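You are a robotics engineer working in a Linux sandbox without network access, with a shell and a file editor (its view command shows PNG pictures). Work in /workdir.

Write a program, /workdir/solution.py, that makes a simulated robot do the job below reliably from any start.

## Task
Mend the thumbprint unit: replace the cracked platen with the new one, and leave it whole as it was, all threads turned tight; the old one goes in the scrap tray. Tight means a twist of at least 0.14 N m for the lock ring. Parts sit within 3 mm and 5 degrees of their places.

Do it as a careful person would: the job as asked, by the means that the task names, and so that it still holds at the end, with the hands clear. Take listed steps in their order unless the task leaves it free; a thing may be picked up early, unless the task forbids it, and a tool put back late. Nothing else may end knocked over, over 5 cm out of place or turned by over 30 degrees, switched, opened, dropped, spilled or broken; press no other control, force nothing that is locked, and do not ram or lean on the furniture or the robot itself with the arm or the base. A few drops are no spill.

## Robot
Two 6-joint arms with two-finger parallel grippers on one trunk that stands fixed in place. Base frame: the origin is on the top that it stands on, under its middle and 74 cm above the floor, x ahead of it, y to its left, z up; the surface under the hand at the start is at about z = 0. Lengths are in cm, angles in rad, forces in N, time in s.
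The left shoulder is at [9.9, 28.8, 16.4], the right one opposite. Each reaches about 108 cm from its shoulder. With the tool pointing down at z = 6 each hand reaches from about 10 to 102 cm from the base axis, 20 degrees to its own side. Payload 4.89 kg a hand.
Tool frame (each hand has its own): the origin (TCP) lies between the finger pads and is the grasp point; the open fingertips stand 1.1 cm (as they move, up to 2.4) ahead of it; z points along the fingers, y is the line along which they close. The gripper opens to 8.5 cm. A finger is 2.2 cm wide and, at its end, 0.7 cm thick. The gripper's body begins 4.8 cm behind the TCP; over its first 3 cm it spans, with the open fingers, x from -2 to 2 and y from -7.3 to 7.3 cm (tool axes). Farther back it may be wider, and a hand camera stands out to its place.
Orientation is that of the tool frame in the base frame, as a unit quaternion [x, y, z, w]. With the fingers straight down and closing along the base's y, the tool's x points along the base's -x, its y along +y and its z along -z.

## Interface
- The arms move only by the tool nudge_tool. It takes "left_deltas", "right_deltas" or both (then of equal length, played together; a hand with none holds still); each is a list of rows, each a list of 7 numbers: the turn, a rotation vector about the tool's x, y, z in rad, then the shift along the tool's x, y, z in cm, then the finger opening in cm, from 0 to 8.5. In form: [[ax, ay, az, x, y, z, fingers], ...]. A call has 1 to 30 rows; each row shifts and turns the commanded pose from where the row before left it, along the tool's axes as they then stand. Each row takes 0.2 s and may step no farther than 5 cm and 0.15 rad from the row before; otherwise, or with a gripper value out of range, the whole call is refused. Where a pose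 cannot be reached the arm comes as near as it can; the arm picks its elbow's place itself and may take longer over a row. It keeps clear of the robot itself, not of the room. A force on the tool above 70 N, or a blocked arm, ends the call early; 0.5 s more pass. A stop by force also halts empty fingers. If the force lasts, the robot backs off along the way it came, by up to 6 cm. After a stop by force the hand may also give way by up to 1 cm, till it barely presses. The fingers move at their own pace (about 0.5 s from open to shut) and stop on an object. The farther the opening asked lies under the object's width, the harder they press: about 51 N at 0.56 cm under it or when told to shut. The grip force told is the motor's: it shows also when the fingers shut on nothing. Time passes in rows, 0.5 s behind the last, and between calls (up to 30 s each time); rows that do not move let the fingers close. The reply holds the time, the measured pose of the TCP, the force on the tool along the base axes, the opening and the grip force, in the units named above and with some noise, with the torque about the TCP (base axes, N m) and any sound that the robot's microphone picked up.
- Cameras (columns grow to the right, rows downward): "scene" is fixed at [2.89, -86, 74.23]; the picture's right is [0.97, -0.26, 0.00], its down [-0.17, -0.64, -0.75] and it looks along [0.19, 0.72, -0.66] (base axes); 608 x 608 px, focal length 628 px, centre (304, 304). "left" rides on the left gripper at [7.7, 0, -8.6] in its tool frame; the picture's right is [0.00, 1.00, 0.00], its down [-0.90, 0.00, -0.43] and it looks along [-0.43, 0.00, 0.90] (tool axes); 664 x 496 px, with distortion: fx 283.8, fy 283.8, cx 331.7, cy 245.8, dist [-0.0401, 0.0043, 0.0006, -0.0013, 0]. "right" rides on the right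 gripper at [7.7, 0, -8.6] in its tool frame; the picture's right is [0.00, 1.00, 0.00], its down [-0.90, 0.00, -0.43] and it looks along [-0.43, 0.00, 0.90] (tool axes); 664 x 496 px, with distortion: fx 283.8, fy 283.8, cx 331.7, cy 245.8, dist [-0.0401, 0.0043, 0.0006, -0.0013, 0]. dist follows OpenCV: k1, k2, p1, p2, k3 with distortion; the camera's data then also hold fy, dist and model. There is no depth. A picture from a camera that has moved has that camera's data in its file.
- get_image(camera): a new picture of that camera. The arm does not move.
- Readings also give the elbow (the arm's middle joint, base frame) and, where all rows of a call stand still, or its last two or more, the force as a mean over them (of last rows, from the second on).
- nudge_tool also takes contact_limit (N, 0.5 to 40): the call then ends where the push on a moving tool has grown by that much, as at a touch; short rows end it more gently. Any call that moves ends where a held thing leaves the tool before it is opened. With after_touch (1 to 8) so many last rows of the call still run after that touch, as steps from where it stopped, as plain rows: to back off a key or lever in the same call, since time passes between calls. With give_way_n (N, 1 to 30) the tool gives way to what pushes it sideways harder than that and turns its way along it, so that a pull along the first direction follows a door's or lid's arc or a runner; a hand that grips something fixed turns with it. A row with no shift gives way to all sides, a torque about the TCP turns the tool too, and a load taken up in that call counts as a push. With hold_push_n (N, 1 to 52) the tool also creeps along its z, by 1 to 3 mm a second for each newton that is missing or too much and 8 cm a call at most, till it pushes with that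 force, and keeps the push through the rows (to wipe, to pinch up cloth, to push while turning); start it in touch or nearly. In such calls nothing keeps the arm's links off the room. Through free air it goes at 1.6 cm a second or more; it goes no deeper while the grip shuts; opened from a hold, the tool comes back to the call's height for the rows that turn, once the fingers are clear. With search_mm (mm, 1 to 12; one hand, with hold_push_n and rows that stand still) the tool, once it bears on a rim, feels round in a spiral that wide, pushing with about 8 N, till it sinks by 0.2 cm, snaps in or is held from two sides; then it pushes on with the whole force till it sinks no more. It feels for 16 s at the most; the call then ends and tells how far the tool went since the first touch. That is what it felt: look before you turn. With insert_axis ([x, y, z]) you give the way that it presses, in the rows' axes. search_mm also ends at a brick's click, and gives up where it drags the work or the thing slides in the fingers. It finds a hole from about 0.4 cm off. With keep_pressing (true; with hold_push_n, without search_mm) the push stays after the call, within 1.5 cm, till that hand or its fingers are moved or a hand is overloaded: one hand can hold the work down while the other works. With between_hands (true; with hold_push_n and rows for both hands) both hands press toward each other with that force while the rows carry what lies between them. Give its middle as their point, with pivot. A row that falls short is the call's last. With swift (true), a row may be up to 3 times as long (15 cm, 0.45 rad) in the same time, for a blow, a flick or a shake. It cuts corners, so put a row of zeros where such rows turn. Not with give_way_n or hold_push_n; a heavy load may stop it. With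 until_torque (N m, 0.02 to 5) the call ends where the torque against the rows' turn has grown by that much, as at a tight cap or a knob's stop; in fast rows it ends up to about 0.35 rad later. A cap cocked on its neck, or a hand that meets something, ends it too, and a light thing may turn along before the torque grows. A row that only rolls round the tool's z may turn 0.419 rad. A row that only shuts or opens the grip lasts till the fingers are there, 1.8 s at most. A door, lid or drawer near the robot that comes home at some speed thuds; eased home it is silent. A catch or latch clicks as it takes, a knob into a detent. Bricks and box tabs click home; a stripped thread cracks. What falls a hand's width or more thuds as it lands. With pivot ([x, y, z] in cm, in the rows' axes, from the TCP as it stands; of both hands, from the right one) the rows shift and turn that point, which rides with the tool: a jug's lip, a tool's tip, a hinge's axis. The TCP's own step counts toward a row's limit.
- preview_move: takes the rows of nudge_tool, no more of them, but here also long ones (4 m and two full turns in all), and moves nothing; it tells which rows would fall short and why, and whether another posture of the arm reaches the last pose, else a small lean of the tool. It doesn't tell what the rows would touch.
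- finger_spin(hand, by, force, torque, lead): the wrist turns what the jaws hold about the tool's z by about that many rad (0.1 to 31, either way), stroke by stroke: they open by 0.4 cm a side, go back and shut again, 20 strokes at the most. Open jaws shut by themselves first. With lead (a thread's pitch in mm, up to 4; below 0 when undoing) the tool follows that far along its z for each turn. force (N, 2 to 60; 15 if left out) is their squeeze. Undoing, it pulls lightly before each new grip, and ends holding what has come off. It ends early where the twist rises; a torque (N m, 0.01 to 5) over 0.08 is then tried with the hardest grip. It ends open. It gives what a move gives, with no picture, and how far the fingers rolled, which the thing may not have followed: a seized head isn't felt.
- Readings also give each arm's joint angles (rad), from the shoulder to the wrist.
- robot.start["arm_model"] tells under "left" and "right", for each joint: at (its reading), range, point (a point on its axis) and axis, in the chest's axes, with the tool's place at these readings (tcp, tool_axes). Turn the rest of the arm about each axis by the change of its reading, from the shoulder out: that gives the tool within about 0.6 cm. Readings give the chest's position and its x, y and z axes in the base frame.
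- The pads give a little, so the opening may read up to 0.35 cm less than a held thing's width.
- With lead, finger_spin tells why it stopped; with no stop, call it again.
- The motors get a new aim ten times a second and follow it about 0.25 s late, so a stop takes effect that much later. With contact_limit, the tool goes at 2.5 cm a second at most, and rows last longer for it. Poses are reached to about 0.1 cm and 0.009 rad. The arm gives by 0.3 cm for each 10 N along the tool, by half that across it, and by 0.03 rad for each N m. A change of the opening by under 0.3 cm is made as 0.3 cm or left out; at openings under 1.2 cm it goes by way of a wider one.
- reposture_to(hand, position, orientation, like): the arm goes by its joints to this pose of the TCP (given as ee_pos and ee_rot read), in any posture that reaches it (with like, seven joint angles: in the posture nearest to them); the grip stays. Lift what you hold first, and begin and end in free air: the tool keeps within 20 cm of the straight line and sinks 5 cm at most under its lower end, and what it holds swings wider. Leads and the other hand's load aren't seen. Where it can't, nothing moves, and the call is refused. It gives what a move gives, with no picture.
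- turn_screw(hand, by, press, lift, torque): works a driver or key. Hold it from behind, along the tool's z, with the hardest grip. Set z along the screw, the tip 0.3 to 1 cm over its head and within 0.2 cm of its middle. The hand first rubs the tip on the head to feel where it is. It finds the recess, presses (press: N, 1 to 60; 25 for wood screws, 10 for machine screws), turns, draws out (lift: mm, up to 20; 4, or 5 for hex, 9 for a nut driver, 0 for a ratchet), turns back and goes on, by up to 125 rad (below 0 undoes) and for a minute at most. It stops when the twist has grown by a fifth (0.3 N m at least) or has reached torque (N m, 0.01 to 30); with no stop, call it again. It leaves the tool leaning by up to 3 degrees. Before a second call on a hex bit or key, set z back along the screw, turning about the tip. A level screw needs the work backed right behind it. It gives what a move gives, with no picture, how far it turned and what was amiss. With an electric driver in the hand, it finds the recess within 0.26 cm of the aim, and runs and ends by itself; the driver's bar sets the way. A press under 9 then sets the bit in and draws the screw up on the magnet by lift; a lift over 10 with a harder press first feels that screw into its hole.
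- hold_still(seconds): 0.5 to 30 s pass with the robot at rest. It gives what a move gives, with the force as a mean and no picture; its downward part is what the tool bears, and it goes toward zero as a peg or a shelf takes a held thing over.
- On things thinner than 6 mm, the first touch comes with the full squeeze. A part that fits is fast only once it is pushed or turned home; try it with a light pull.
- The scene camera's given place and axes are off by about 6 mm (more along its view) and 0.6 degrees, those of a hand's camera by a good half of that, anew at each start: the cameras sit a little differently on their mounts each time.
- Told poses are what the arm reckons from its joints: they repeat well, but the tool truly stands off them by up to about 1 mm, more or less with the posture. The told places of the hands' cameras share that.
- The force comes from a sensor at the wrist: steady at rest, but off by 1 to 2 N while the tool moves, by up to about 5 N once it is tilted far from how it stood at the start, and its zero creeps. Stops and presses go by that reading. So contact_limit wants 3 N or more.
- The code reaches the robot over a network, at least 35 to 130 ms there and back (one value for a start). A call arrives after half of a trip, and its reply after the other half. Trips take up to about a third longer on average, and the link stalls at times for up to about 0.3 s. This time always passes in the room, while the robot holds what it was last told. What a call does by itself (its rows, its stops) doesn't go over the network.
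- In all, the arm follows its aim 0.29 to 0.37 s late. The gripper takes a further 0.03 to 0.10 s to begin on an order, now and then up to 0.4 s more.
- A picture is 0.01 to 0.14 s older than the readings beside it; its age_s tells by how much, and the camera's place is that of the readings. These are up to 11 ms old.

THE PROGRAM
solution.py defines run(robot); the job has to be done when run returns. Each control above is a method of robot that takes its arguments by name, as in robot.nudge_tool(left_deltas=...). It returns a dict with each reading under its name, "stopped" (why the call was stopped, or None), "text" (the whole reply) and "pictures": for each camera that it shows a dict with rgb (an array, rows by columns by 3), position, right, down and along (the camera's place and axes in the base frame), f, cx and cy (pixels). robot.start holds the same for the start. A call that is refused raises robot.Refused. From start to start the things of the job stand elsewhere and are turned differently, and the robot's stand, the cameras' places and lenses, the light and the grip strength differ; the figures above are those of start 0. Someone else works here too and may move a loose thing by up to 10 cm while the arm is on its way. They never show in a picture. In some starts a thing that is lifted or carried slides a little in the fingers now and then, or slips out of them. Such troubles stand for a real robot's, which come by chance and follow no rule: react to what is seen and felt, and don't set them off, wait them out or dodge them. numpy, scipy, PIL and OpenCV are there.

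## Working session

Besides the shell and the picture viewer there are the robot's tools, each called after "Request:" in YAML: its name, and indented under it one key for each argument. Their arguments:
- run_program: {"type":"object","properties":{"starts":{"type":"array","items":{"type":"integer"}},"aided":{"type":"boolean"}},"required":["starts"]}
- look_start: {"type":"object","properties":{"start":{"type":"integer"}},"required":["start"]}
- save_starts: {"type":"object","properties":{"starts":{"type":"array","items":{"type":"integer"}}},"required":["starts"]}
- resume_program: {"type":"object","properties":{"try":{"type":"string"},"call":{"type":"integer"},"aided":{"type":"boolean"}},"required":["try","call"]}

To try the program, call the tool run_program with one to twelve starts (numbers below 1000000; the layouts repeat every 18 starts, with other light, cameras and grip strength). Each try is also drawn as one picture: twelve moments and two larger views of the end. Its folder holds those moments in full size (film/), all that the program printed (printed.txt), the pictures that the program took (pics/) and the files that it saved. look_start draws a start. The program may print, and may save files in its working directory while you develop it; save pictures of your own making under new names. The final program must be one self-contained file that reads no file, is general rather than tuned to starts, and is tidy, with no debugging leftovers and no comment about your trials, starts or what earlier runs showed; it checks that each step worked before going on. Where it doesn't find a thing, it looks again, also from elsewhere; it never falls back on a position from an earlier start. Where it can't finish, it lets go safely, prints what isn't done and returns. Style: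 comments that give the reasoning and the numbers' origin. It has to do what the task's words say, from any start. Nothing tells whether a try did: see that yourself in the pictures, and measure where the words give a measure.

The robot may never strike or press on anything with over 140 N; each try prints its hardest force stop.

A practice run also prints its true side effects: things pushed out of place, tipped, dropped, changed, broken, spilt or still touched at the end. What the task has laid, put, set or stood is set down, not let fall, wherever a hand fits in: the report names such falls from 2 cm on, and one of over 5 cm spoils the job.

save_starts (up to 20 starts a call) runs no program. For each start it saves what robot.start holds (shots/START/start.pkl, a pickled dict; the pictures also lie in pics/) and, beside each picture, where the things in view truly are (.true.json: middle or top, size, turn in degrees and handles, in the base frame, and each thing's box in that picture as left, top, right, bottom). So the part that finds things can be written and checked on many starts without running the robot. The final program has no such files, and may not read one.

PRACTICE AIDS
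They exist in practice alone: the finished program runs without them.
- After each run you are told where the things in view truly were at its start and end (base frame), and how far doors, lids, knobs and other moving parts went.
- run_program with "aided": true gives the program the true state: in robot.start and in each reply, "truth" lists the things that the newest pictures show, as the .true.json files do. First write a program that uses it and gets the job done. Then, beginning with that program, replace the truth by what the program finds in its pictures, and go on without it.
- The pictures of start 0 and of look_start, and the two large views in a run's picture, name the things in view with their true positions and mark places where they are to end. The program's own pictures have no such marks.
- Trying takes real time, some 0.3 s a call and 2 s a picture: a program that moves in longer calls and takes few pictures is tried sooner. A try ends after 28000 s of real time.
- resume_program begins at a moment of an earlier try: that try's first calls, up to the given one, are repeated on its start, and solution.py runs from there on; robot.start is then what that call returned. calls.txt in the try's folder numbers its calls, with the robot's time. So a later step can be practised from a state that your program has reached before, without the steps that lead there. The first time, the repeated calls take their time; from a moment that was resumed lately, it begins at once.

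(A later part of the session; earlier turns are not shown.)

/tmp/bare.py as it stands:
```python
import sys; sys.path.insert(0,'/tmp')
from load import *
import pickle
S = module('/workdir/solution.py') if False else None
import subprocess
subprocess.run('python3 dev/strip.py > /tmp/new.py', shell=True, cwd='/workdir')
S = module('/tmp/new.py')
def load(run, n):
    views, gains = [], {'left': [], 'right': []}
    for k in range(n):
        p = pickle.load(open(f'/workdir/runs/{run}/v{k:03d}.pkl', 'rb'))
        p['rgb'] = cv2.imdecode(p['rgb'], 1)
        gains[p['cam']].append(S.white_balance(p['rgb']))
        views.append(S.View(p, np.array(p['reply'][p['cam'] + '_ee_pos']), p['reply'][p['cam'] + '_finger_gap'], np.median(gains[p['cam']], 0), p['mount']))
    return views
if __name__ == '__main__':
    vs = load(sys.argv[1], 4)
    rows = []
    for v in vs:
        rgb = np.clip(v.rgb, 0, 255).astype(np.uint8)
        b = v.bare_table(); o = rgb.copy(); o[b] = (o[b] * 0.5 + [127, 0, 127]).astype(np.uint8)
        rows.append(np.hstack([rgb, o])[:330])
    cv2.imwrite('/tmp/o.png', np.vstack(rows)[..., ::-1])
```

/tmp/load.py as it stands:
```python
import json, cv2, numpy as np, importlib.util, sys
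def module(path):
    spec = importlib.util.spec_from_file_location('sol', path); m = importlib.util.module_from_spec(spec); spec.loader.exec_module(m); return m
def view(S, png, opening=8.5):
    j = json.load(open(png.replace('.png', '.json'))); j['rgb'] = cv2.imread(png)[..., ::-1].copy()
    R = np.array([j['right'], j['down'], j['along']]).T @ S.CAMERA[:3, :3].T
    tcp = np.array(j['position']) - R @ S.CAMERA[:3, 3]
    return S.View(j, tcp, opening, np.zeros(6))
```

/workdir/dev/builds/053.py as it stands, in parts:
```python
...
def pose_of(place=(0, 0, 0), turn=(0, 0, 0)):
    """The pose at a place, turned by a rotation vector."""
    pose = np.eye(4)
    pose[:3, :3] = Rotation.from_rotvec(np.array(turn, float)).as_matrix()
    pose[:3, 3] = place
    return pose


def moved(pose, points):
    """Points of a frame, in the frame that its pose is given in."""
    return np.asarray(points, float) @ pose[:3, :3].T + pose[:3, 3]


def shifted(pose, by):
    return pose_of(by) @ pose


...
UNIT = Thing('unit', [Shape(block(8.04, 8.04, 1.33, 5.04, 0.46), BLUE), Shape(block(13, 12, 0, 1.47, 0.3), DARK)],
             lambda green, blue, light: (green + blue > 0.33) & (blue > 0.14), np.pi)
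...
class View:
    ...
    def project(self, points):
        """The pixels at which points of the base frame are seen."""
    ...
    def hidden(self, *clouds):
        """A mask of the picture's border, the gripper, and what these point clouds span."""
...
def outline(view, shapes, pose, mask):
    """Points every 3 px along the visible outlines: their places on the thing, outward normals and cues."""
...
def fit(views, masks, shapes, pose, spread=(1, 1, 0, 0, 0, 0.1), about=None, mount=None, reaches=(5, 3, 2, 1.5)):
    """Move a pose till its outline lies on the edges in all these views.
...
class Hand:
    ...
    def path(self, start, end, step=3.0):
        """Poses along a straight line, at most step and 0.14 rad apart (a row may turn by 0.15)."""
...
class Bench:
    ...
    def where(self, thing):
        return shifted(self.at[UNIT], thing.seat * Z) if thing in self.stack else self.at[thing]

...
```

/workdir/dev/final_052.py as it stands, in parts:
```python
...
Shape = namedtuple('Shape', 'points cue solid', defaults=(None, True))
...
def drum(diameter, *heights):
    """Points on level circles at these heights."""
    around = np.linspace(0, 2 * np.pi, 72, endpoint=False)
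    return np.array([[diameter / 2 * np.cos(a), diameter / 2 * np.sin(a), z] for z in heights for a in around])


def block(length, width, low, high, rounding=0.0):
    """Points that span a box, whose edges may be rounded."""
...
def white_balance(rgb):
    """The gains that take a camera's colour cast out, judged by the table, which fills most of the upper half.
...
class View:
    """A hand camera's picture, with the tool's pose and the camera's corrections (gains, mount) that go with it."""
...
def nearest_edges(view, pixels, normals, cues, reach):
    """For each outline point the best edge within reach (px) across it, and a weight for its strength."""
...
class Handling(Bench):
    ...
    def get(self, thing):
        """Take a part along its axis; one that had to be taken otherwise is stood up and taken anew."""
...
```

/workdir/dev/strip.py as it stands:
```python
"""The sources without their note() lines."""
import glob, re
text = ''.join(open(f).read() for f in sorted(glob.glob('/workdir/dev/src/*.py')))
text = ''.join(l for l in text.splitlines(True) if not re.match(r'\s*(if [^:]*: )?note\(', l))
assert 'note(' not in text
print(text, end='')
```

```bash
cd /workdir && grep -A8 -E "lowered finger.* 5\.[3-9][0-9]? ?\]" runs/0[2-5]*/log.txt | grep -E "lowered|felt|home|TROUBLE" | cut -c1-150; echo; grep -h "lowered finger" runs/0[2-5]*/log.txt | sed 's/ *\]$//' | awk '{printf "%.1f\n", $NF}' | sort -n | uniq -c | tr '\n' ';'; echo; for p in "new platen" seal "lock ring"; do echo $p; grep -h "lowered $p" runs/0[3-5]*/log.txt | sed 's/ *\]$//' | awk '{printf "%.1f\n", $NF}' | sort -n | uniq -c | tr -s ' ' | tr '\n' ';'; echo; done
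cat > /tmp/v178.py <<'EOF'
import sys; sys.path.insert(0,'/tmp')
from bare import *
vs = load('053_start178', 44)
rows = []
for k, pose in ((41, (31.47, -10.66, 173.78)), (43, (31.48, -10.67, 173.7))):
    v = vs[k]; rgb = cv2.resize(np.clip(v.rgb, 0, 255).astype(np.uint8)[100:280, 220:440], None, fx=3, fy=3, interpolation=cv2.INTER_CUBIC); o = rgb.copy()
    for p, col in ((pose, (255, 0, 0)), ((31.72, -10.68, 173.7), (0, 255, 0))):
        P = S.pose_of((p[0], p[1], 0), np.radians(p[2]) * S.Z)
        pts, _, _ = S.outline(v, S.UNIT.shapes, P, v.hidden(S.moved(P, S.STACK)))
        for q in (v.project(S.moved(P, pts)) - (220, 100)) * 3 + 1: cv2.circle(o, (int(round(q[0])), int(round(q[1]))), 1, col, -1)
    rows.append(np.hstack([rgb, o]))
cv2.imwrite('/tmp/o.png', np.vstack(rows)[..., ::-1])
EOF
python3 /tmp/v178.py; grep -E "see unit|calibrated" runs/053_start178/log.txt
```

```text
runs/022_start11/log.txt:1685.4 c1310 lowered finger guide 0 [ 31.62 -13.39   5.48]
runs/022_start11/log.txt-1714.6 c1335 home finger guide -0.23
runs/022_start11/log.txt-1718.5 c1337 TROUBLE the finger guide sits -2 mm off its place
runs/022_start6/log.txt: 749.7 c589 lowered finger guide 0.08 [28.53 -5.13  5.5 ]
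runs/022_start6/log.txt- 775.2 c611 home finger guide -0.1
runs/022_start9/log.txt: 800.2 c648 lowered finger guide 0 [19.98  2.32  5.53]
runs/022_start9/log.txt- 824.8 c670 home finger guide -0.03
runs/027_start12/log.txt: 790.2 c640 lowered finger guide [0. 0. 0.] [13.28  6.64  5.45]
runs/027_start12/log.txt- 810.5 c659 felt finger guide 0.08
runs/027_start12/log.txt- 824.5 c671 home finger guide -0.06
runs/027_start17/log.txt: 745.5 c629 lowered finger guide [0. 0. 0.] [19.11  3.46  5.49]
runs/027_start17/log.txt- 765.0 c648 felt finger guide 0.1
runs/027_start17/log.txt- 781.4 c660 home finger guide -0.22
runs/031_start0/log.txt: 969.6 c797 lowered finger guide [0. 0. 0.] [15.53  0.37  5.5 ]
runs/031_start0/log.txt- 990.2 c816 felt finger guide 0.12
runs/031_start0/log.txt-1003.2 c827 home finger guide -0.04
runs/031_start1/log.txt: 806.7 c654 lowered finger guide [0. 0. 0.] [23.83 -4.54  5.52]
runs/031_start1/log.txt- 826.2 c672 felt finger guide 0.15
runs/031_start1/log.txt- 839.0 c683 home finger guide -0.01
runs/031_start10/log.txt: 768.2 c641 lowered finger guide [0. 0. 0.] [15.16 15.14  5.77]
runs/031_start10/log.txt- 787.8 c660 felt finger guide 0.11
runs/031_start10/log.txt- 805.0 c673 home finger guide -0.62
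runs/031_start11/log.txt: 920.0 c742 lowered finger guide [0. 0. 0.] [ 31.51 -13.4    5.5 ]
runs/031_start11/log.txt- 939.5 c760 felt finger guide 0.11
runs/031_start11/log.txt- 953.5 c772 home finger guide -0.06
runs/032_start107/log.txt:1003.9 c800 lowered finger guide [0. 0. 0.] [19.11  3.36  5.51]
runs/032_start107/log.txt-1023.7 c818 felt finger guide 0.13
runs/032_start107/log.txt-1038.7 c830 home finger guide -0.06
runs/032_start108/log.txt: 850.2 c686 lowered finger guide [-0.04 -0.06  0.  ] [15.56  0.34  5.81]
runs/032_start108/log.txt: 855.8 c691 lowered finger guide [ 0.04 -0.06  0.  ] [15.59  0.37  5.8 ]
runs/032_start108/log.txt: 867.0 c701 lowered finger guide [0.13 0.05 0.  ] [15.7   0.41  5.82]
runs/032_start108/log.txt: 878.2 c711 lowered finger guide [0.07 0.12 0.  ] [15.69  0.5   5.83]
runs/032_start108/log.txt: 888.3 c720 lowered finger guide [-0.02  0.14  0.  ] [15.58  0.64  5.82]
runs/032_start108/log.txt: 898.4 c729 lowered finger guide [-0.11  0.09  0.  ] [15.52  0.59  5.82]
runs/032_start108/log.txt: 907.4 c737 lowered finger guide [-0.14  0.    0.  ] [15.47  0.57  5.83]
runs/032_start108/log.txt: 916.4 c745 lowered finger guide [-0.11 -0.09  0.  ] [15.42  0.43  5.82]
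runs/032_start108/log.txt: 925.4 c753 lowered finger guide [-0.02 -0.14  0.  ] [15.47  0.42  5.83]
runs/032_start108/log.txt: 935.4 c762 lowered finger guide [ 0.07 -0.12  0.  ] [15.62  0.36  5.79]
runs/032_start108/log.txt- 956.6 c781 felt finger guide 0.12
runs/032_start108/log.txt- 969.6 c792 home finger guide -0.08
runs/032_start111/log.txt: 879.1 c689 lowered finger guide [0. 0. 0.] [24.87 -8.93  5.47]
runs/032_start111/log.txt- 899.5 c707 felt finger guide 0.08
runs/032_start111/log.txt- 914.2 c719 home finger guide -0.09
runs/033_start113/log.txt:2683.3 c2549 lowered finger guide [0. 0. 0.] [21.45  2.32  5.46]
runs/033_start113/log.txt-2705.2 c2569 felt finger guide 0.08
runs/033_start113/log.txt-2719.4 c2581 home finger guide -0.1
runs/033_start123/log.txt:1338.3 c1129 lowered finger guide [0. 0. 0.] [22.31  0.31  5.5 ]
runs/033_start123/log.txt-1353.9 c1144 felt finger guide 0.14
runs/033_start123/log.txt-1368.1 c1156 home finger guide -0.08
runs/034_start127/log.txt: 973.5 c785 lowered finger guide [0. 0. 0.] [23.89 -4.57  5.5 ]
runs/034_start127/log.txt- 993.9 c804 felt finger guide 0.12
runs/034_start127/log.txt-1007.6 c816 home finger guide -0.08
runs/034_start134/log.txt: 924.3 c736 lowered finger guide [0. 0. 0.] [17.46 -5.97  5.5 ]
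runs/034_start134/log.txt- 944.9 c755 felt finger guide 0.14
runs/034_start134/log.txt- 957.6 c766 home finger guide -0.03
runs/035_start139/log.txt: 947.8 c737 lowered finger guide [0. 0. 0.] [20.66  2.93  5.5 ]
runs/035_start139/log.txt- 969.3 c756 felt finger guide 0.09
runs/035_start139/log.txt- 983.9 c768 home finger guide -0.07
runs/051_start170/log.txt: 878.7 c725 lowered finger guide [0. 0. 0.] [17.31 -6.06  5.49]
runs/051_start170/log.txt- 898.7 c744 felt finger guide 0.1
runs/051_start170/log.txt- 910.6 c755 home finger guide -0.06
runs/051_start172/log.txt: 843.4 c669 lowered finger guide [0. 0. 0.] [15.21 15.24  5.48]
runs/051_start172/log.txt- 864.2 c688 felt finger guide 0.09
runs/051_start172/log.txt- 880.2 c700 home finger guide -0.26
runs/051_start174/log.txt: 919.6 c714 lowered finger guide [ 0.04 -0.06  0.  ] [12.98  6.66  5.56]
runs/051_start174/log.txt- 936.3 c729 felt finger guide 0.48
runs/051_start174/log.txt- 953.3 c743 home finger guide -0.03
runs/051_start175/log.txt: 823.3 c663 lowered finger guide [0. 0. 0.] [20.51  3.    5.62]
runs/051_start175/log.txt- 844.0 c682 felt finger guide 0.14
runs/051_start175/log.txt- 858.4 c694 home finger guide -0.07
runs/051_start177/log.txt: 898.2 c704 lowered finger guide [0.04 0.06 0.  ] [22.13  0.55  5.5 ]
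runs/051_start177/log.txt- 917.8 c721 felt finger guide 0.4
runs/051_start177/log.txt- 947.9 c745 home finger guide 0.33
runs/053_start178/log.txt: 894.2 c750 lowered finger guide [0. 0. 0.] [ 31.66 -10.7    5.52]
runs/053_start178/log.txt- 915.2 c770 felt finger guide 0.1
runs/053_start178/log.txt- 930.0 c782 home finger guide -0.24
runs/053_start180/log.txt: 815.6 c665 lowered finger guide [0. 0. 0.] [15.42  0.27  5.49]
runs/053_start180/log.txt- 831.3 c680 felt finger guide 0.46
runs/053_start180/log.txt- 843.9 c691 home finger guide 0.41
runs/053_start180/log.txt- 849.5 c695 TROUBLE the finger guide sits +4 mm off its place
runs/053_start233/log.txt: 878.8 c718 lowered finger guide [0. 0. 0.] [19.2   3.45  5.51]
runs/053_start233/log.txt- 898.8 c737 felt finger guide 0.08
runs/053_start233/log.txt- 915.4 c750 home finger guide -0.24

     65 5.1;     18 5.2;     21 5.5;      2 5.6;     11 5.8;      2 6.1;      3 6.2;      3 8.1;      4 8.2;    117 8.4;     13 8.5;
new platen
 84 5.5; 5 5.6; 2 5.7; 5 6.2; 1 6.3; 5 6.4;
seal
 22 7.2; 63 7.3; 3 7.4; 2 8.1; 1 8.3;
lock ring
 66 6.0; 20 6.1; 68 6.3; 23 7.9; 30 8.0; 67 8.1; 20 8.2; 13 8.3; 16 8.4; 7 8.5; 1 8.6;
  58.4 c56 calibrated [ 0.4  -0.31  0.01 -0.01  0.    0.  ] 0.95
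  60.5 c59 see unit [ 31.83 -10.62] 174.16 1.95 [1.0]
  93.9 c83 see unit [ 31.79 -10.64] 174.09 1.95 [1.0]
 107.6 c96 see unit [ 31.77 -10.66] 174.11 1.97 [1.0]
 134.0 c115 see unit [ 31.77 -10.68] 174.01 1.96 [1.0]
 154.4 c130 see unit [ 31.75 -10.68] 174.01 1.96 [1.0]
 174.9 c145 see unit [ 31.75 -10.69] 173.95 1.96 [1.0]
 208.9 c168 see unit [ 31.71 -10.68] 173.84 1.94 [1.0]
 316.7 c239 see unit [ 31.73 -10.69] 173.95 1.82 [0.86]
 322.0 c244 see unit [ 31.72 -10.69] 173.94 1.89 [0.92]
 346.5 c267 see unit [ 31.71 -10.69] 174.08 1.84 [0.88]
 387.2 c304 see unit [ 31.47 -10.66] 173.78 1.61 [0.74, 0.75]
 389.5 c306 see unit [ 31.48 -10.68] 173.69 1.6 [0.75, 0.74]
 415.2 c329 see unit [ 31.48 -10.67] 173.69 1.59 [0.74, 0.74]
 499.4 c408 see unit [ 31.73 -10.67] 173.9 1.95 [1.0]
 504.3 c413 see unit [ 31.73 -10.67] 173.89 1.95 [1.0]
 535.9 c442 see unit [ 31.74 -10.7 ] 173.91 1.93 [1.0]
 585.6 c486 see unit [ 31.73 -10.7 ] 173.93 1.94 [1.0]
 587.3 c488 see unit [ 31.73 -10.69] 173.94 1.95 [1.0]
 628.3 c527 see unit [ 31.7  -10.68] 173.89 1.96 [1.0]
 670.8 c561 see unit [ 31.7  -10.69] 173.85 1.97 [1.0]
 716.8 c597 see unit [ 31.69 -10.69] 173.78 1.96 [1.0]
 754.4 c626 see unit [ 31.69 -10.72] 173.71 1.96 [1.0]
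 797.6 c662 see unit [ 31.68 -10.74] 173.85 1.92 [0.99]
 845.9 c705 see unit [ 31.67 -10.75] 173.9 1.95 [1.0]
 847.4 c707 see unit [ 31.68 -10.75] 173.97 1.94 [1.0]
 897.9 c754 see unit [ 31.66 -10.75] 173.88 1.92 [1.0]
```

View /tmp/o.png

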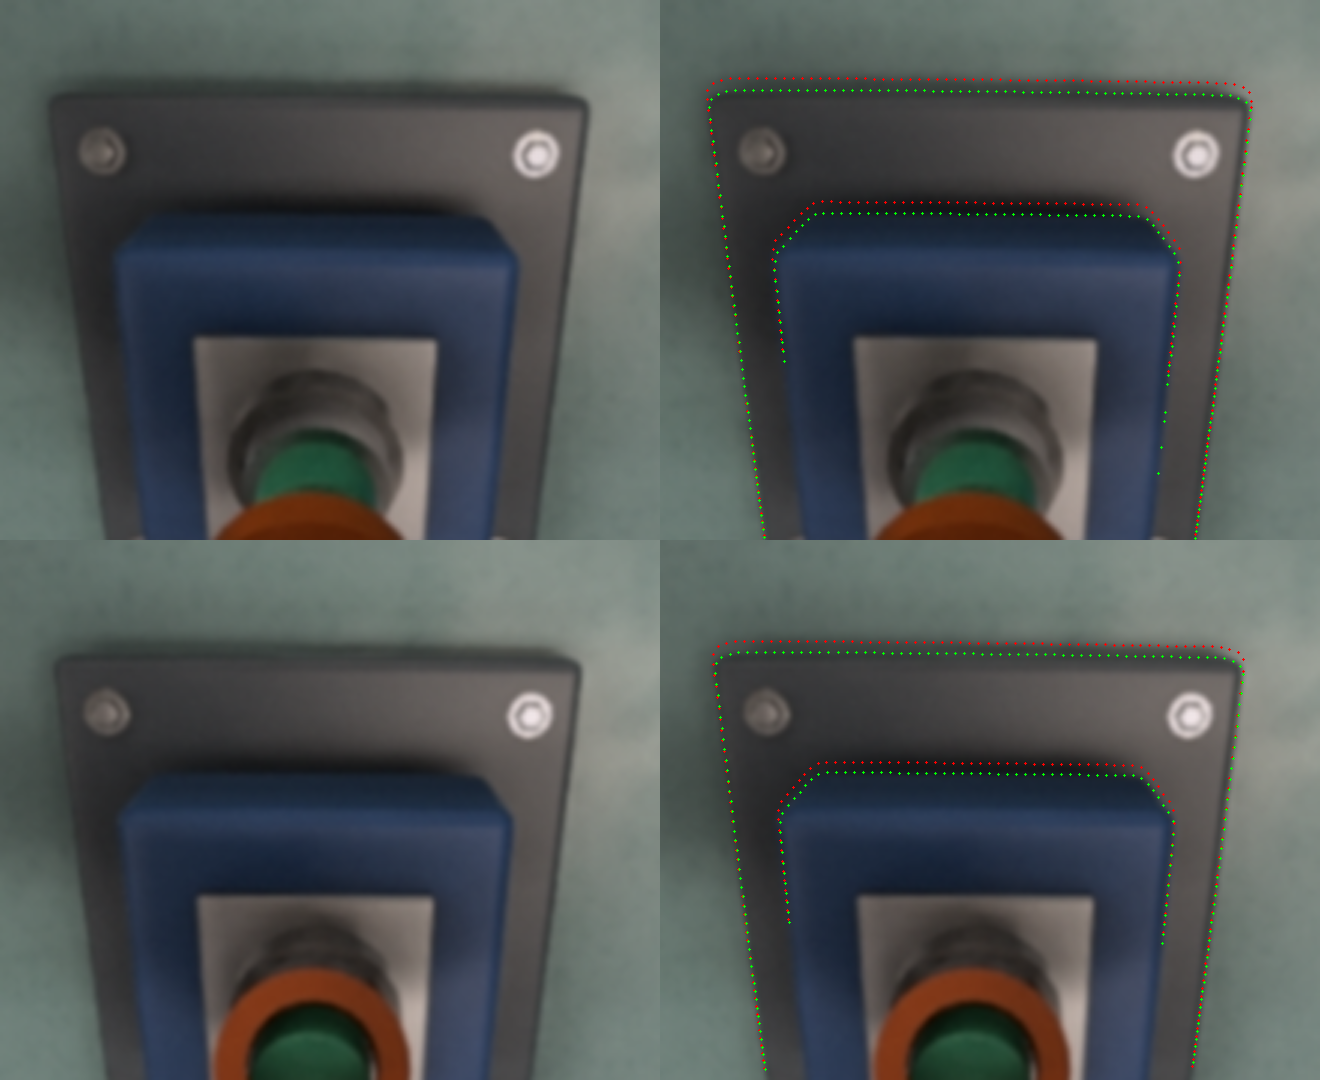

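```bash
cd /workdir && cat > /tmp/events.py <<'EOF'
# collect every logged "see unit" with its view, the pose known before, and the truth
import sys; sys.path.insert(0,'/tmp')
from load import *
import re, glob, pickle, os
S = module('/workdir/dev/final_052.py')
ev = []
for d in sorted(glob.glob('/workdir/runs/03[56]_*') + glob.glob('/workdir/runs/051_*') + glob.glob('/workdir/runs/053_*') + glob.glob('/workdir/runs/033_start12[03]') + glob.glob('/workdir/runs/033_start112')):
    if not os.path.exists(d + '/v012.pkl'): continue
    gains = {'left': [], 'right': []}; last = None; step = ''; k = None; prior = None
    for l in open(d + '/log.txt'):
        if 'STEP' in l: step = l.split('STEP')[1].strip()
        m = re.search(r'   v(\d\d\d) ', l)
        if m:
            k = int(m.group(1)); p = pickle.load(open(f'{d}/v{k:03d}.pkl', 'rb'))
            gains[p['cam']].append(S.white_balance(cv2.imdecode(p['rgb'], 1)))
            t = {x['name']: x for x in p['truth'] or [] if 'centre' in x}
        m = re.search(r'see unit \[\s*(-?[\d.]+)\s+(-?[\d.]+)\s*\] (-?[\d.]+) ([\d.]+) \[([\d.]+)', l)
        if m and 'thumbprint unit' in t:
            x, y, yaw, w, s = map(float, m.groups()); u = t['thumbprint unit']
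            g = t.get('finger guide'); on = bool(g and np.hypot(*(np.array(g['centre']) - u['centre'])[:2]) < 2 and g['foot_top_z'][0] < 7)
            true = (*u['centre'][:2], yaw + (u['yaw'] - yaw + 90) % 180 - 90)
            ev.append(dict(file=f'{d}/v{k:03d}.pkl', gains=np.median(gains[p['cam']], 0), prior=prior or (x, y, yaw), got=(x, y, yaw), true=true, step=step, on=on, share=s))
            if np.hypot(x - true[0], y - true[1]) < 0.15: prior = (x, y, yaw)
pickle.dump(ev, open('/tmp/ev.pkl', 'wb')); print(len(ev), sum(e['on'] for e in ev))
EOF
python3 /tmp/events.py
cat > /tmp/collar.py <<'EOF'
import sys; sys.path.insert(0,'/tmp')
from load import *
import pickle
S = module('/workdir/dev/final_052.py')
ev = pickle.load(open('/tmp/ev.pkl', 'rb'))
def view_of(S, e):
    p = pickle.load(open(e['file'], 'rb')); p['rgb'] = cv2.imdecode(p['rgb'], 1)
    v = S.View(p, np.array(p['reply'][p['cam'] + '_ee_pos']), p['reply'][p['cam'] + '_finger_gap'], e['gains'], p['mount'])
    things = {t.name: t for t in (S.GUIDE, S.RING, S.SEAL, S.NEW, S.PAIR, S.OLD)}
    return v, ([S.moved(v.tool @ p['grasp'], things[p['held']].points)] if p['held'] else [])
def P(S, q): return S.pose_of((q[0], q[1], 0), np.radians(q[2]) * S.Z)
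if __name__ == '__main__':
    sel = [e for e in ev if not e['on'] and e['share'] > 0.97 and '051_' not in e['file']][::12]
    res = {}
    for e in sel:
        v, held = view_of(S, e); pose = P(S, e['got'])
        mask = v.hidden(S.moved(pose, S.drum(4.0, 5.6, 8.7)), *held)
        for w in (4.7, 4.75, 4.8, 4.85, 4.9):
            for lo, hi in ((5.0, 5.5), (5.0, 5.6), (5.04, 5.4), (5.5, 5.5)):
                pts, n, cues = S.outline(v, [S.Shape(S.block(w, w, lo, hi))], pose, mask)
                if len(pts) < 10: continue
                px = v.project(S.moved(pose, pts)); ed, sure = S.nearest_edges(v, px, n, cues, 3)
                res.setdefault((w, lo, hi), []).extend(((ed - px) * n).sum(1)[sure > 0.5])
    for k, r in res.items(): r = np.array(r); print(k, len(r), np.median(r).round(2), np.mean(abs(r) < 0.5).round(2), np.mean(abs(r) < 1).round(2))
EOF
python3 /tmp/collar.py
```

```text
1192 102
(4.7, 5.0, 5.5) 2693 -1.16 0.32 0.47
(4.7, 5.0, 5.6) 2728 -1.25 0.23 0.46
(4.7, 5.04, 5.4) 2661 -1.35 0.22 0.4
(4.7, 5.5, 5.5) 2622 0.42 0.53 0.88
(4.75, 5.0, 5.5) 2713 -0.94 0.34 0.51
(4.75, 5.0, 5.6) 2747 -1.21 0.24 0.4
(4.75, 5.04, 5.4) 2711 -1.33 0.29 0.43
(4.75, 5.5, 5.5) 2684 -0.04 0.67 0.96
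(4.8, 5.0, 5.5) 2704 -1.06 0.15 0.46
(4.8, 5.0, 5.6) 2733 -1.48 0.12 0.35
(4.8, 5.04, 5.4) 2715 -0.93 0.31 0.51
(4.8, 5.5, 5.5) 2745 -0.51 0.49 0.81
(4.85, 5.0, 5.5) 2637 -1.4 0.04 0.22
(4.85, 5.0, 5.6) 2662 -1.75 0.03 0.18
(4.85, 5.04, 5.4) 2676 -1.17 0.14 0.41
(4.85, 5.5, 5.5) 2805 -0.98 0.15 0.52
(4.9, 5.0, 5.5) 2633 -1.77 0.01 0.08
(4.9, 5.0, 5.6) 2665 -1.98 0.01 0.07
(4.9, 5.04, 5.4) 2621 -1.51 0.04 0.2
(4.9, 5.5, 5.5) 2848 -1.45 0.03 0.18
```

```bash
cd /workdir && cat > /tmp/var.py <<'EOF'
import os; os.environ['OMP_NUM_THREADS']='1'; os.environ['OPENBLAS_NUM_THREADS']='1'
import sys; sys.path.insert(0,'/tmp')
from collar import *
from multiprocessing import Pool
cv2.setNumThreads(1)
COL = S.Shape(S.block(4.75, 4.75, 5.5, 5.5), solid=False)
def one(e):
    v, held = view_of(S, e); out = []
    rng = np.random.default_rng(1)
    for jitter in (0, 0.15):
        a = rng.uniform(0, 6.28) + hash(e['file']) % 7
        pose = S.shifted(P(S, e['prior']), jitter * np.array([np.cos(a), np.sin(a), 0]))
        wide = [v.hidden(S.moved(pose, S.STACK), *held)]
        narrow = wide if e['on'] else [v.hidden(S.moved(pose, S.drum(4.2, 5.6, 8.7)), *held)]
        for shapes, masks, reaches in ((S.UNIT.shapes, wide, (5, 3, 2, 1.5)), (S.UNIT.shapes, wide, (2, 1.5)), ([COL] + S.UNIT.shapes, narrow, (5, 3, 2, 1.5)), ([COL] + S.UNIT.shapes, narrow, (2, 1.5))):
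            q, share = S.fit([v], masks, shapes, pose, reaches=reaches)
            out.append((np.hypot(*(q[:2, 3] - e['true'][:2])), share))
    return out
if __name__ == '__main__':
    with Pool(2) as p: r = np.array(p.map(one, ev, 20))
    np.save('/tmp/var.npy', r)
EOF
time python3 /tmp/var.py; cat > /tmp/var2.py <<'EOF'
import numpy as np, pickle
ev = pickle.load(open('/tmp/ev.pkl', 'rb')); r = np.load('/tmp/var.npy')
bad = np.array(['051_' in e['file'] for e in ev])
def best(a, b): return np.where((a[:, 1] >= b[:, 1])[:, None], a, b)
for j, name in ((0, 'prior good'), (4, 'prior 1.5 mm off')):
    print(name)
    for n, x in (('now', r[:, j]), ('short', r[:, j + 1]), ('best of both', best(r[:, j], r[:, j + 1])), ('collar', r[:, j + 2]), ('collar short', r[:, j + 3]), ('collar both', best(r[:, j + 2], r[:, j + 3]))):
        print(f'  {n:14}', *(f'| rms {np.sqrt(np.mean(x[s, 0] ** 2)):.3f} >.12 {(x[s, 0] > .12).sum():3} >.18 {(x[s, 0] > .18).sum():3} max {x[s, 0].max():.2f} minshare {x[s, 1].min():.2f}' for s in (~bad, bad)))
x = best(r[:, 2], r[:, 3])
for e, a, b in zip(ev, x, r):
    if a[0] > 0.14: print(e['file'][14:], e['step'], e['on'], b[:4].round(2).tolist())
EOF
python3 /tmp/var2.py
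```

```text
prior good
  now            | rms 0.066 >.12  26 >.18   6 max 0.25 minshare 0.73 | rms 0.079 >.12  36 >.18   4 max 0.35 minshare 0.55
  short          | rms 0.064 >.12  20 >.18   0 max 0.15 minshare 0.74 | rms 0.076 >.12  33 >.18   2 max 0.19 minshare 0.66
  best of both   | rms 0.064 >.12  21 >.18   1 max 0.22 minshare 0.74 | rms 0.076 >.12  35 >.18   2 max 0.19 minshare 0.66
  collar         | rms 0.063 >.12  20 >.18   0 max 0.15 minshare 0.78 | rms 0.075 >.12  31 >.18   0 max 0.17 minshare 0.75
  collar short   | rms 0.062 >.12  20 >.18   0 max 0.15 minshare 0.78 | rms 0.075 >.12  32 >.18   0 max 0.17 minshare 0.75
  collar both    | rms 0.063 >.12  20 >.18   0 max 0.15 minshare 0.78 | rms 0.075 >.12  31 >.18   0 max 0.17 minshare 0.75
prior 1.5 mm off
  now            | rms 0.068 >.12  31 >.18   9 max 0.39 minshare 0.68 | rms 0.091 >.12  40 >.18   9 max 0.38 minshare 0.65
  short          | rms 0.079 >.12  63 >.18  38 max 0.32 minshare 0.27 | rms 0.091 >.12  44 >.18   9 max 0.38 minshare 0.50
  best of both   | rms 0.066 >.12  28 >.18   5 max 0.23 minshare 0.68 | rms 0.088 >.12  39 >.18   7 max 0.38 minshare 0.65
  collar         | rms 0.063 >.12  22 >.18   1 max 0.23 minshare 0.73 | rms 0.075 >.12  31 >.18   0 max 0.17 minshare 0.75
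  collar short   | rms 0.076 >.12  59 >.18  26 max 0.34 minshare 0.38 | rms 0.086 >.12  40 >.18   8 max 0.37 minshare 0.46
  collar both    | rms 0.063 >.12  21 >.18   0 max 0.15 minshare 0.78 | rms 0.075 >.12  31 >.18   0 max 0.17 minshare 0.75
033_start112/v027.pkl take the cracked platen out False [[0.14, 1.0], [0.15, 1.0], [0.14, 1.0], [0.14, 1.0]]
033_start120/v134.pkl put in the lock ring False [[0.15, 0.99], [0.15, 0.99], [0.14, 1.0], [0.14, 1.0]]
036_start154/v013.pkl take off the finger guide True [[0.14, 0.96], [0.14, 0.96], [0.14, 0.96], [0.14, 0.96]]
036_start154/v105.pkl put in the lock ring False [[0.15, 0.96], [0.15, 0.96], [0.15, 0.97], [0.15, 0.97]]
051_start168/v036.pkl put in the new platen False [[0.13, 0.76], [0.13, 0.76], [0.14, 0.81], [0.14, 0.81]]
051_start168/v038.pkl put in the new platen False [[0.12, 0.75], [0.13, 0.75], [0.14, 0.8], [0.14, 0.8]]
051_start168/v042.pkl put in the seal False [[0.13, 0.74], [0.13, 0.75], [0.14, 0.81], [0.14, 0.81]]
051_start168/v044.pkl put in the seal False [[0.12, 0.74], [0.13, 0.74], [0.14, 0.83], [0.14, 0.82]]
051_start175/v016.pkl undo the lock ring False [[0.15, 1.0], [0.15, 1.0], [0.15, 1.0], [0.15, 1.0]]
051_start175/v020.pkl undo the lock ring False [[0.14, 0.98], [0.14, 0.98], [0.14, 0.98], [0.14, 0.98]]
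051_start177/v013.pkl take off the finger guide True [[0.15, 0.96], [0.16, 0.97], [0.15, 0.96], [0.16, 0.97]]
051_start177/v024.pkl undo the lock ring False [[0.16, 0.96], [0.16, 0.96], [0.16, 0.96], [0.16, 0.96]]
051_start177/v027.pkl take the cracked platen out False [[0.18, 0.95], [0.18, 0.95], [0.17, 0.95], [0.17, 0.94]]
051_start177/v038.pkl put in the new platen False [[0.17, 0.91], [0.17, 0.91], [0.16, 0.89], [0.15, 0.9]]
051_start177/v039.pkl put in the new platen False [[0.18, 0.94], [0.18, 0.93], [0.17, 0.91], [0.17, 0.92]]
051_start177/v040.pkl put in the new platen False [[0.16, 0.96], [0.15, 0.96], [0.14, 0.91], [0.15, 0.91]]
051_start177/v044.pkl put in the seal False [[0.17, 0.93], [0.17, 0.93], [0.17, 0.89], [0.17, 0.89]]
051_start177/v045.pkl put in the seal False [[0.16, 0.91], [0.16, 0.92], [0.15, 0.9], [0.15, 0.9]]
051_start177/v046.pkl put in the seal False [[0.16, 0.9], [0.16, 0.89], [0.16, 0.88], [0.16, 0.89]]
051_start177/v050.pkl put in the lock ring False [[0.19, 0.77], [0.19, 0.78], [0.17, 0.77], [0.17, 0.77]]
051_start177/v051.pkl put in the lock ring False [[0.17, 0.78], [0.17, 0.76], [0.15, 0.75], [0.15, 0.75]]
051_start177/v052.pkl put in the lock ring False [[0.17, 0.93], [0.17, 0.93], [0.16, 0.87], [0.16, 0.86]]
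051_start177/v054.pkl put in the lock ring False [[0.18, 0.94], [0.18, 0.94], [0.17, 0.92], [0.17, 0.92]]
051_start177/v066.pkl put in the finger guide True [[0.17, 0.79], [0.16, 0.82], [0.17, 0.79], [0.16, 0.82]]
051_start177/v078.pkl put in the finger guide False [[0.16, 0.89], [0.16, 0.89], [0.16, 0.9], [0.16, 0.9]]
051_start177/v080.pkl put in the finger guide False [[0.15, 0.98], [0.15, 0.98], [0.15, 0.96], [0.15, 0.96]]
051_start177/v081.pkl put in the finger guide False [[0.16, 0.98], [0.16, 0.98], [0.15, 0.96], [0.15, 0.97]]
051_start177/v082.pkl put in the finger guide True [[0.16, 0.97], [0.16, 0.97], [0.16, 0.97], [0.16, 0.97]]
real	1m12.446s
user	2m15.233s
sys	0m0.753s
```

```bash
cd /workdir && python3 - <<'EOF'
import glob, re, numpy as np
num = r'\s*(-?[\d.]+)'
out = {}
for f in sorted(glob.glob('runs/03[1-6]_*/log.txt') + glob.glob('runs/05[13]_*/log.txt')):
    u = None
    for l in open(f):
        m = re.search(rf'see unit \[{num}\s{num}\s*\] (-?[\d.]+)', l)
        if m: u = np.array(list(map(float, m.groups())))
        m = re.search(rf'lowered (.*) \[0\. 0\. 0\.\] \[{num}\s{num}\s{num}\s*\]', l)
        if m:
            p = np.array(list(map(float, m.groups()[1:]))); a = np.radians(u[2]); d = p[:2] - u[:2]
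            out.setdefault(m.group(1), []).append((max(abs(d @ [np.cos(a), np.sin(a)]), abs(d @ [-np.sin(a), np.cos(a)])), np.hypot(*d), p[2]))
g = np.array(out['finger guide'])
for lo, hi in ((5, 5.3), (5.3, 5.6), (5.6, 9)): s = (g[:, 2] > lo) & (g[:, 2] <= hi); print('guide', lo, hi, s.sum(), np.percentile(g[s, 0], [10, 50, 90]).round(3))
g = np.array(out['lock ring'])
for lo, hi in ((5, 6.2), (6.2, 9)): s = (g[:, 2] > lo) & (g[:, 2] <= hi); print('ring', lo, hi, s.sum(), np.percentile(g[s, 1], [10, 50, 90]).round(3))
for n in ('seal', 'new platen'): g = np.array(out[n]); print(n, len(g), np.percentile(g[:, 1], [10, 50, 90]).round(3))
EOF
sed -n '/STEP put in the lock ring/,/twist/p' runs/053_start186/log.txt | grep -v "  v0" | cut -c1-150 | head -30
```

```text
guide 5 5.3 65 [0.014 0.03  0.059]
guide 5.3 5.6 15 [0.029 0.058 0.093]
guide 5.6 9 13 [0.017 0.047 0.073]
ring 5 6.2 58 [0.014 0.043 0.074]
ring 6.2 9 46 [0.03  0.067 0.111]
seal 90 [0.022 0.054 0.106]
new platen 91 [0.02  0.045 0.073]
 481.6 c365 STEP put in the lock ring
 481.6 c366 chose 93 [45.01  0.06  3.15] -0.21 0.0
 485.6 c370 see lock ring [44.97  0.06] 13.48 1.8 [0.98]
 496.2 c377 closed lock ring 4.37 [ 0.  -0.2  0.4]
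 496.2 c378 held lock ring [ 0. -0.  0.] -0.11
 499.7 c380 pull 0.02 [-0.4  -0.3  -1.1   0.03 -0.03 -0.02]
 504.5 c382 chose 15 [28.76 -5.02  8.78] -0.09 0.0
 507.5 c385 held lock ring [ 0.   -0.01 -0.  ] -0.11
 507.5 c385 see unit [28.77 -5.04] 84.77 1.77 [0.9]
 507.5 c385 line [-0.03  0.03 -1.13]
 509.3 c387 held lock ring [-0.    0.01  0.  ] -0.11
 509.3 c387 see unit [28.79 -5.04] 84.74 1.75 [0.87]
 509.3 c387 line [ 0.02  0.   -0.  ]
 528.6 c403 pressed [0.   0.   2.58] [-0.4  -0.9   4.5  -0.06  0.05  0.01]
 528.6 c403 lowered lock ring [0. 0. 0.] [28.76 -5.05  8.03]
 536.8 c410 pressed [0.02 0.02 2.61] [-0.7  -0.2   6.5  -0.07  0.08  0.01]
 536.8 c410 lowered lock ring [0.07 0.   0.  ] [28.85 -5.02  8.06]
 541.5 c414 pressed [ 0.02 -0.    2.62] [-0.6  -0.5   4.   -0.03  0.01  0.03]
 541.5 c414 lowered lock ring [0.04 0.06 0.  ] [28.81 -4.99  8.07]
 547.4 c419 pressed [-0.02 -0.    2.65] [-0.1  -0.4   4.3  -0.11 -0.03  0.01]
 547.4 c419 lowered lock ring [-0.04  0.06  0.  ] [28.71 -4.99  8.1 ]
 581.1 c446 pressed [-0.02 -0.01  0.82] [-1.6  -1.6   6.7   0.06 -0.1   0.04]
 581.1 c446 lowered lock ring [-0.07  0.    0.  ] [28.68 -5.04  6.27]
 592.8 c456 pressed [-0.02 -0.05  0.59] [-1.1  -0.7   4.5  -0.06 -0.02  0.02]
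 592.8 c456 lowered lock ring [0. 0. 0.] [28.74 -5.09  6.04]
 598.1 c461 see unit [28.74 -5.04] 84.49 1.95 [1.0]
 604.8 c466 closed lock ring 4.39 [ 3.3  0.3 -0.1]
 604.8 c467 held lock ring [-0. -0.  0.] 0.34
 606.1 c468 pressed [0.  0.  0.5] [-0.4   0.4   3.   -0.3  -0.02  0.  ]
 623.9 c481 twist 0.25 0.05 [ 0.8 -4.1  1.2] 5.98
```

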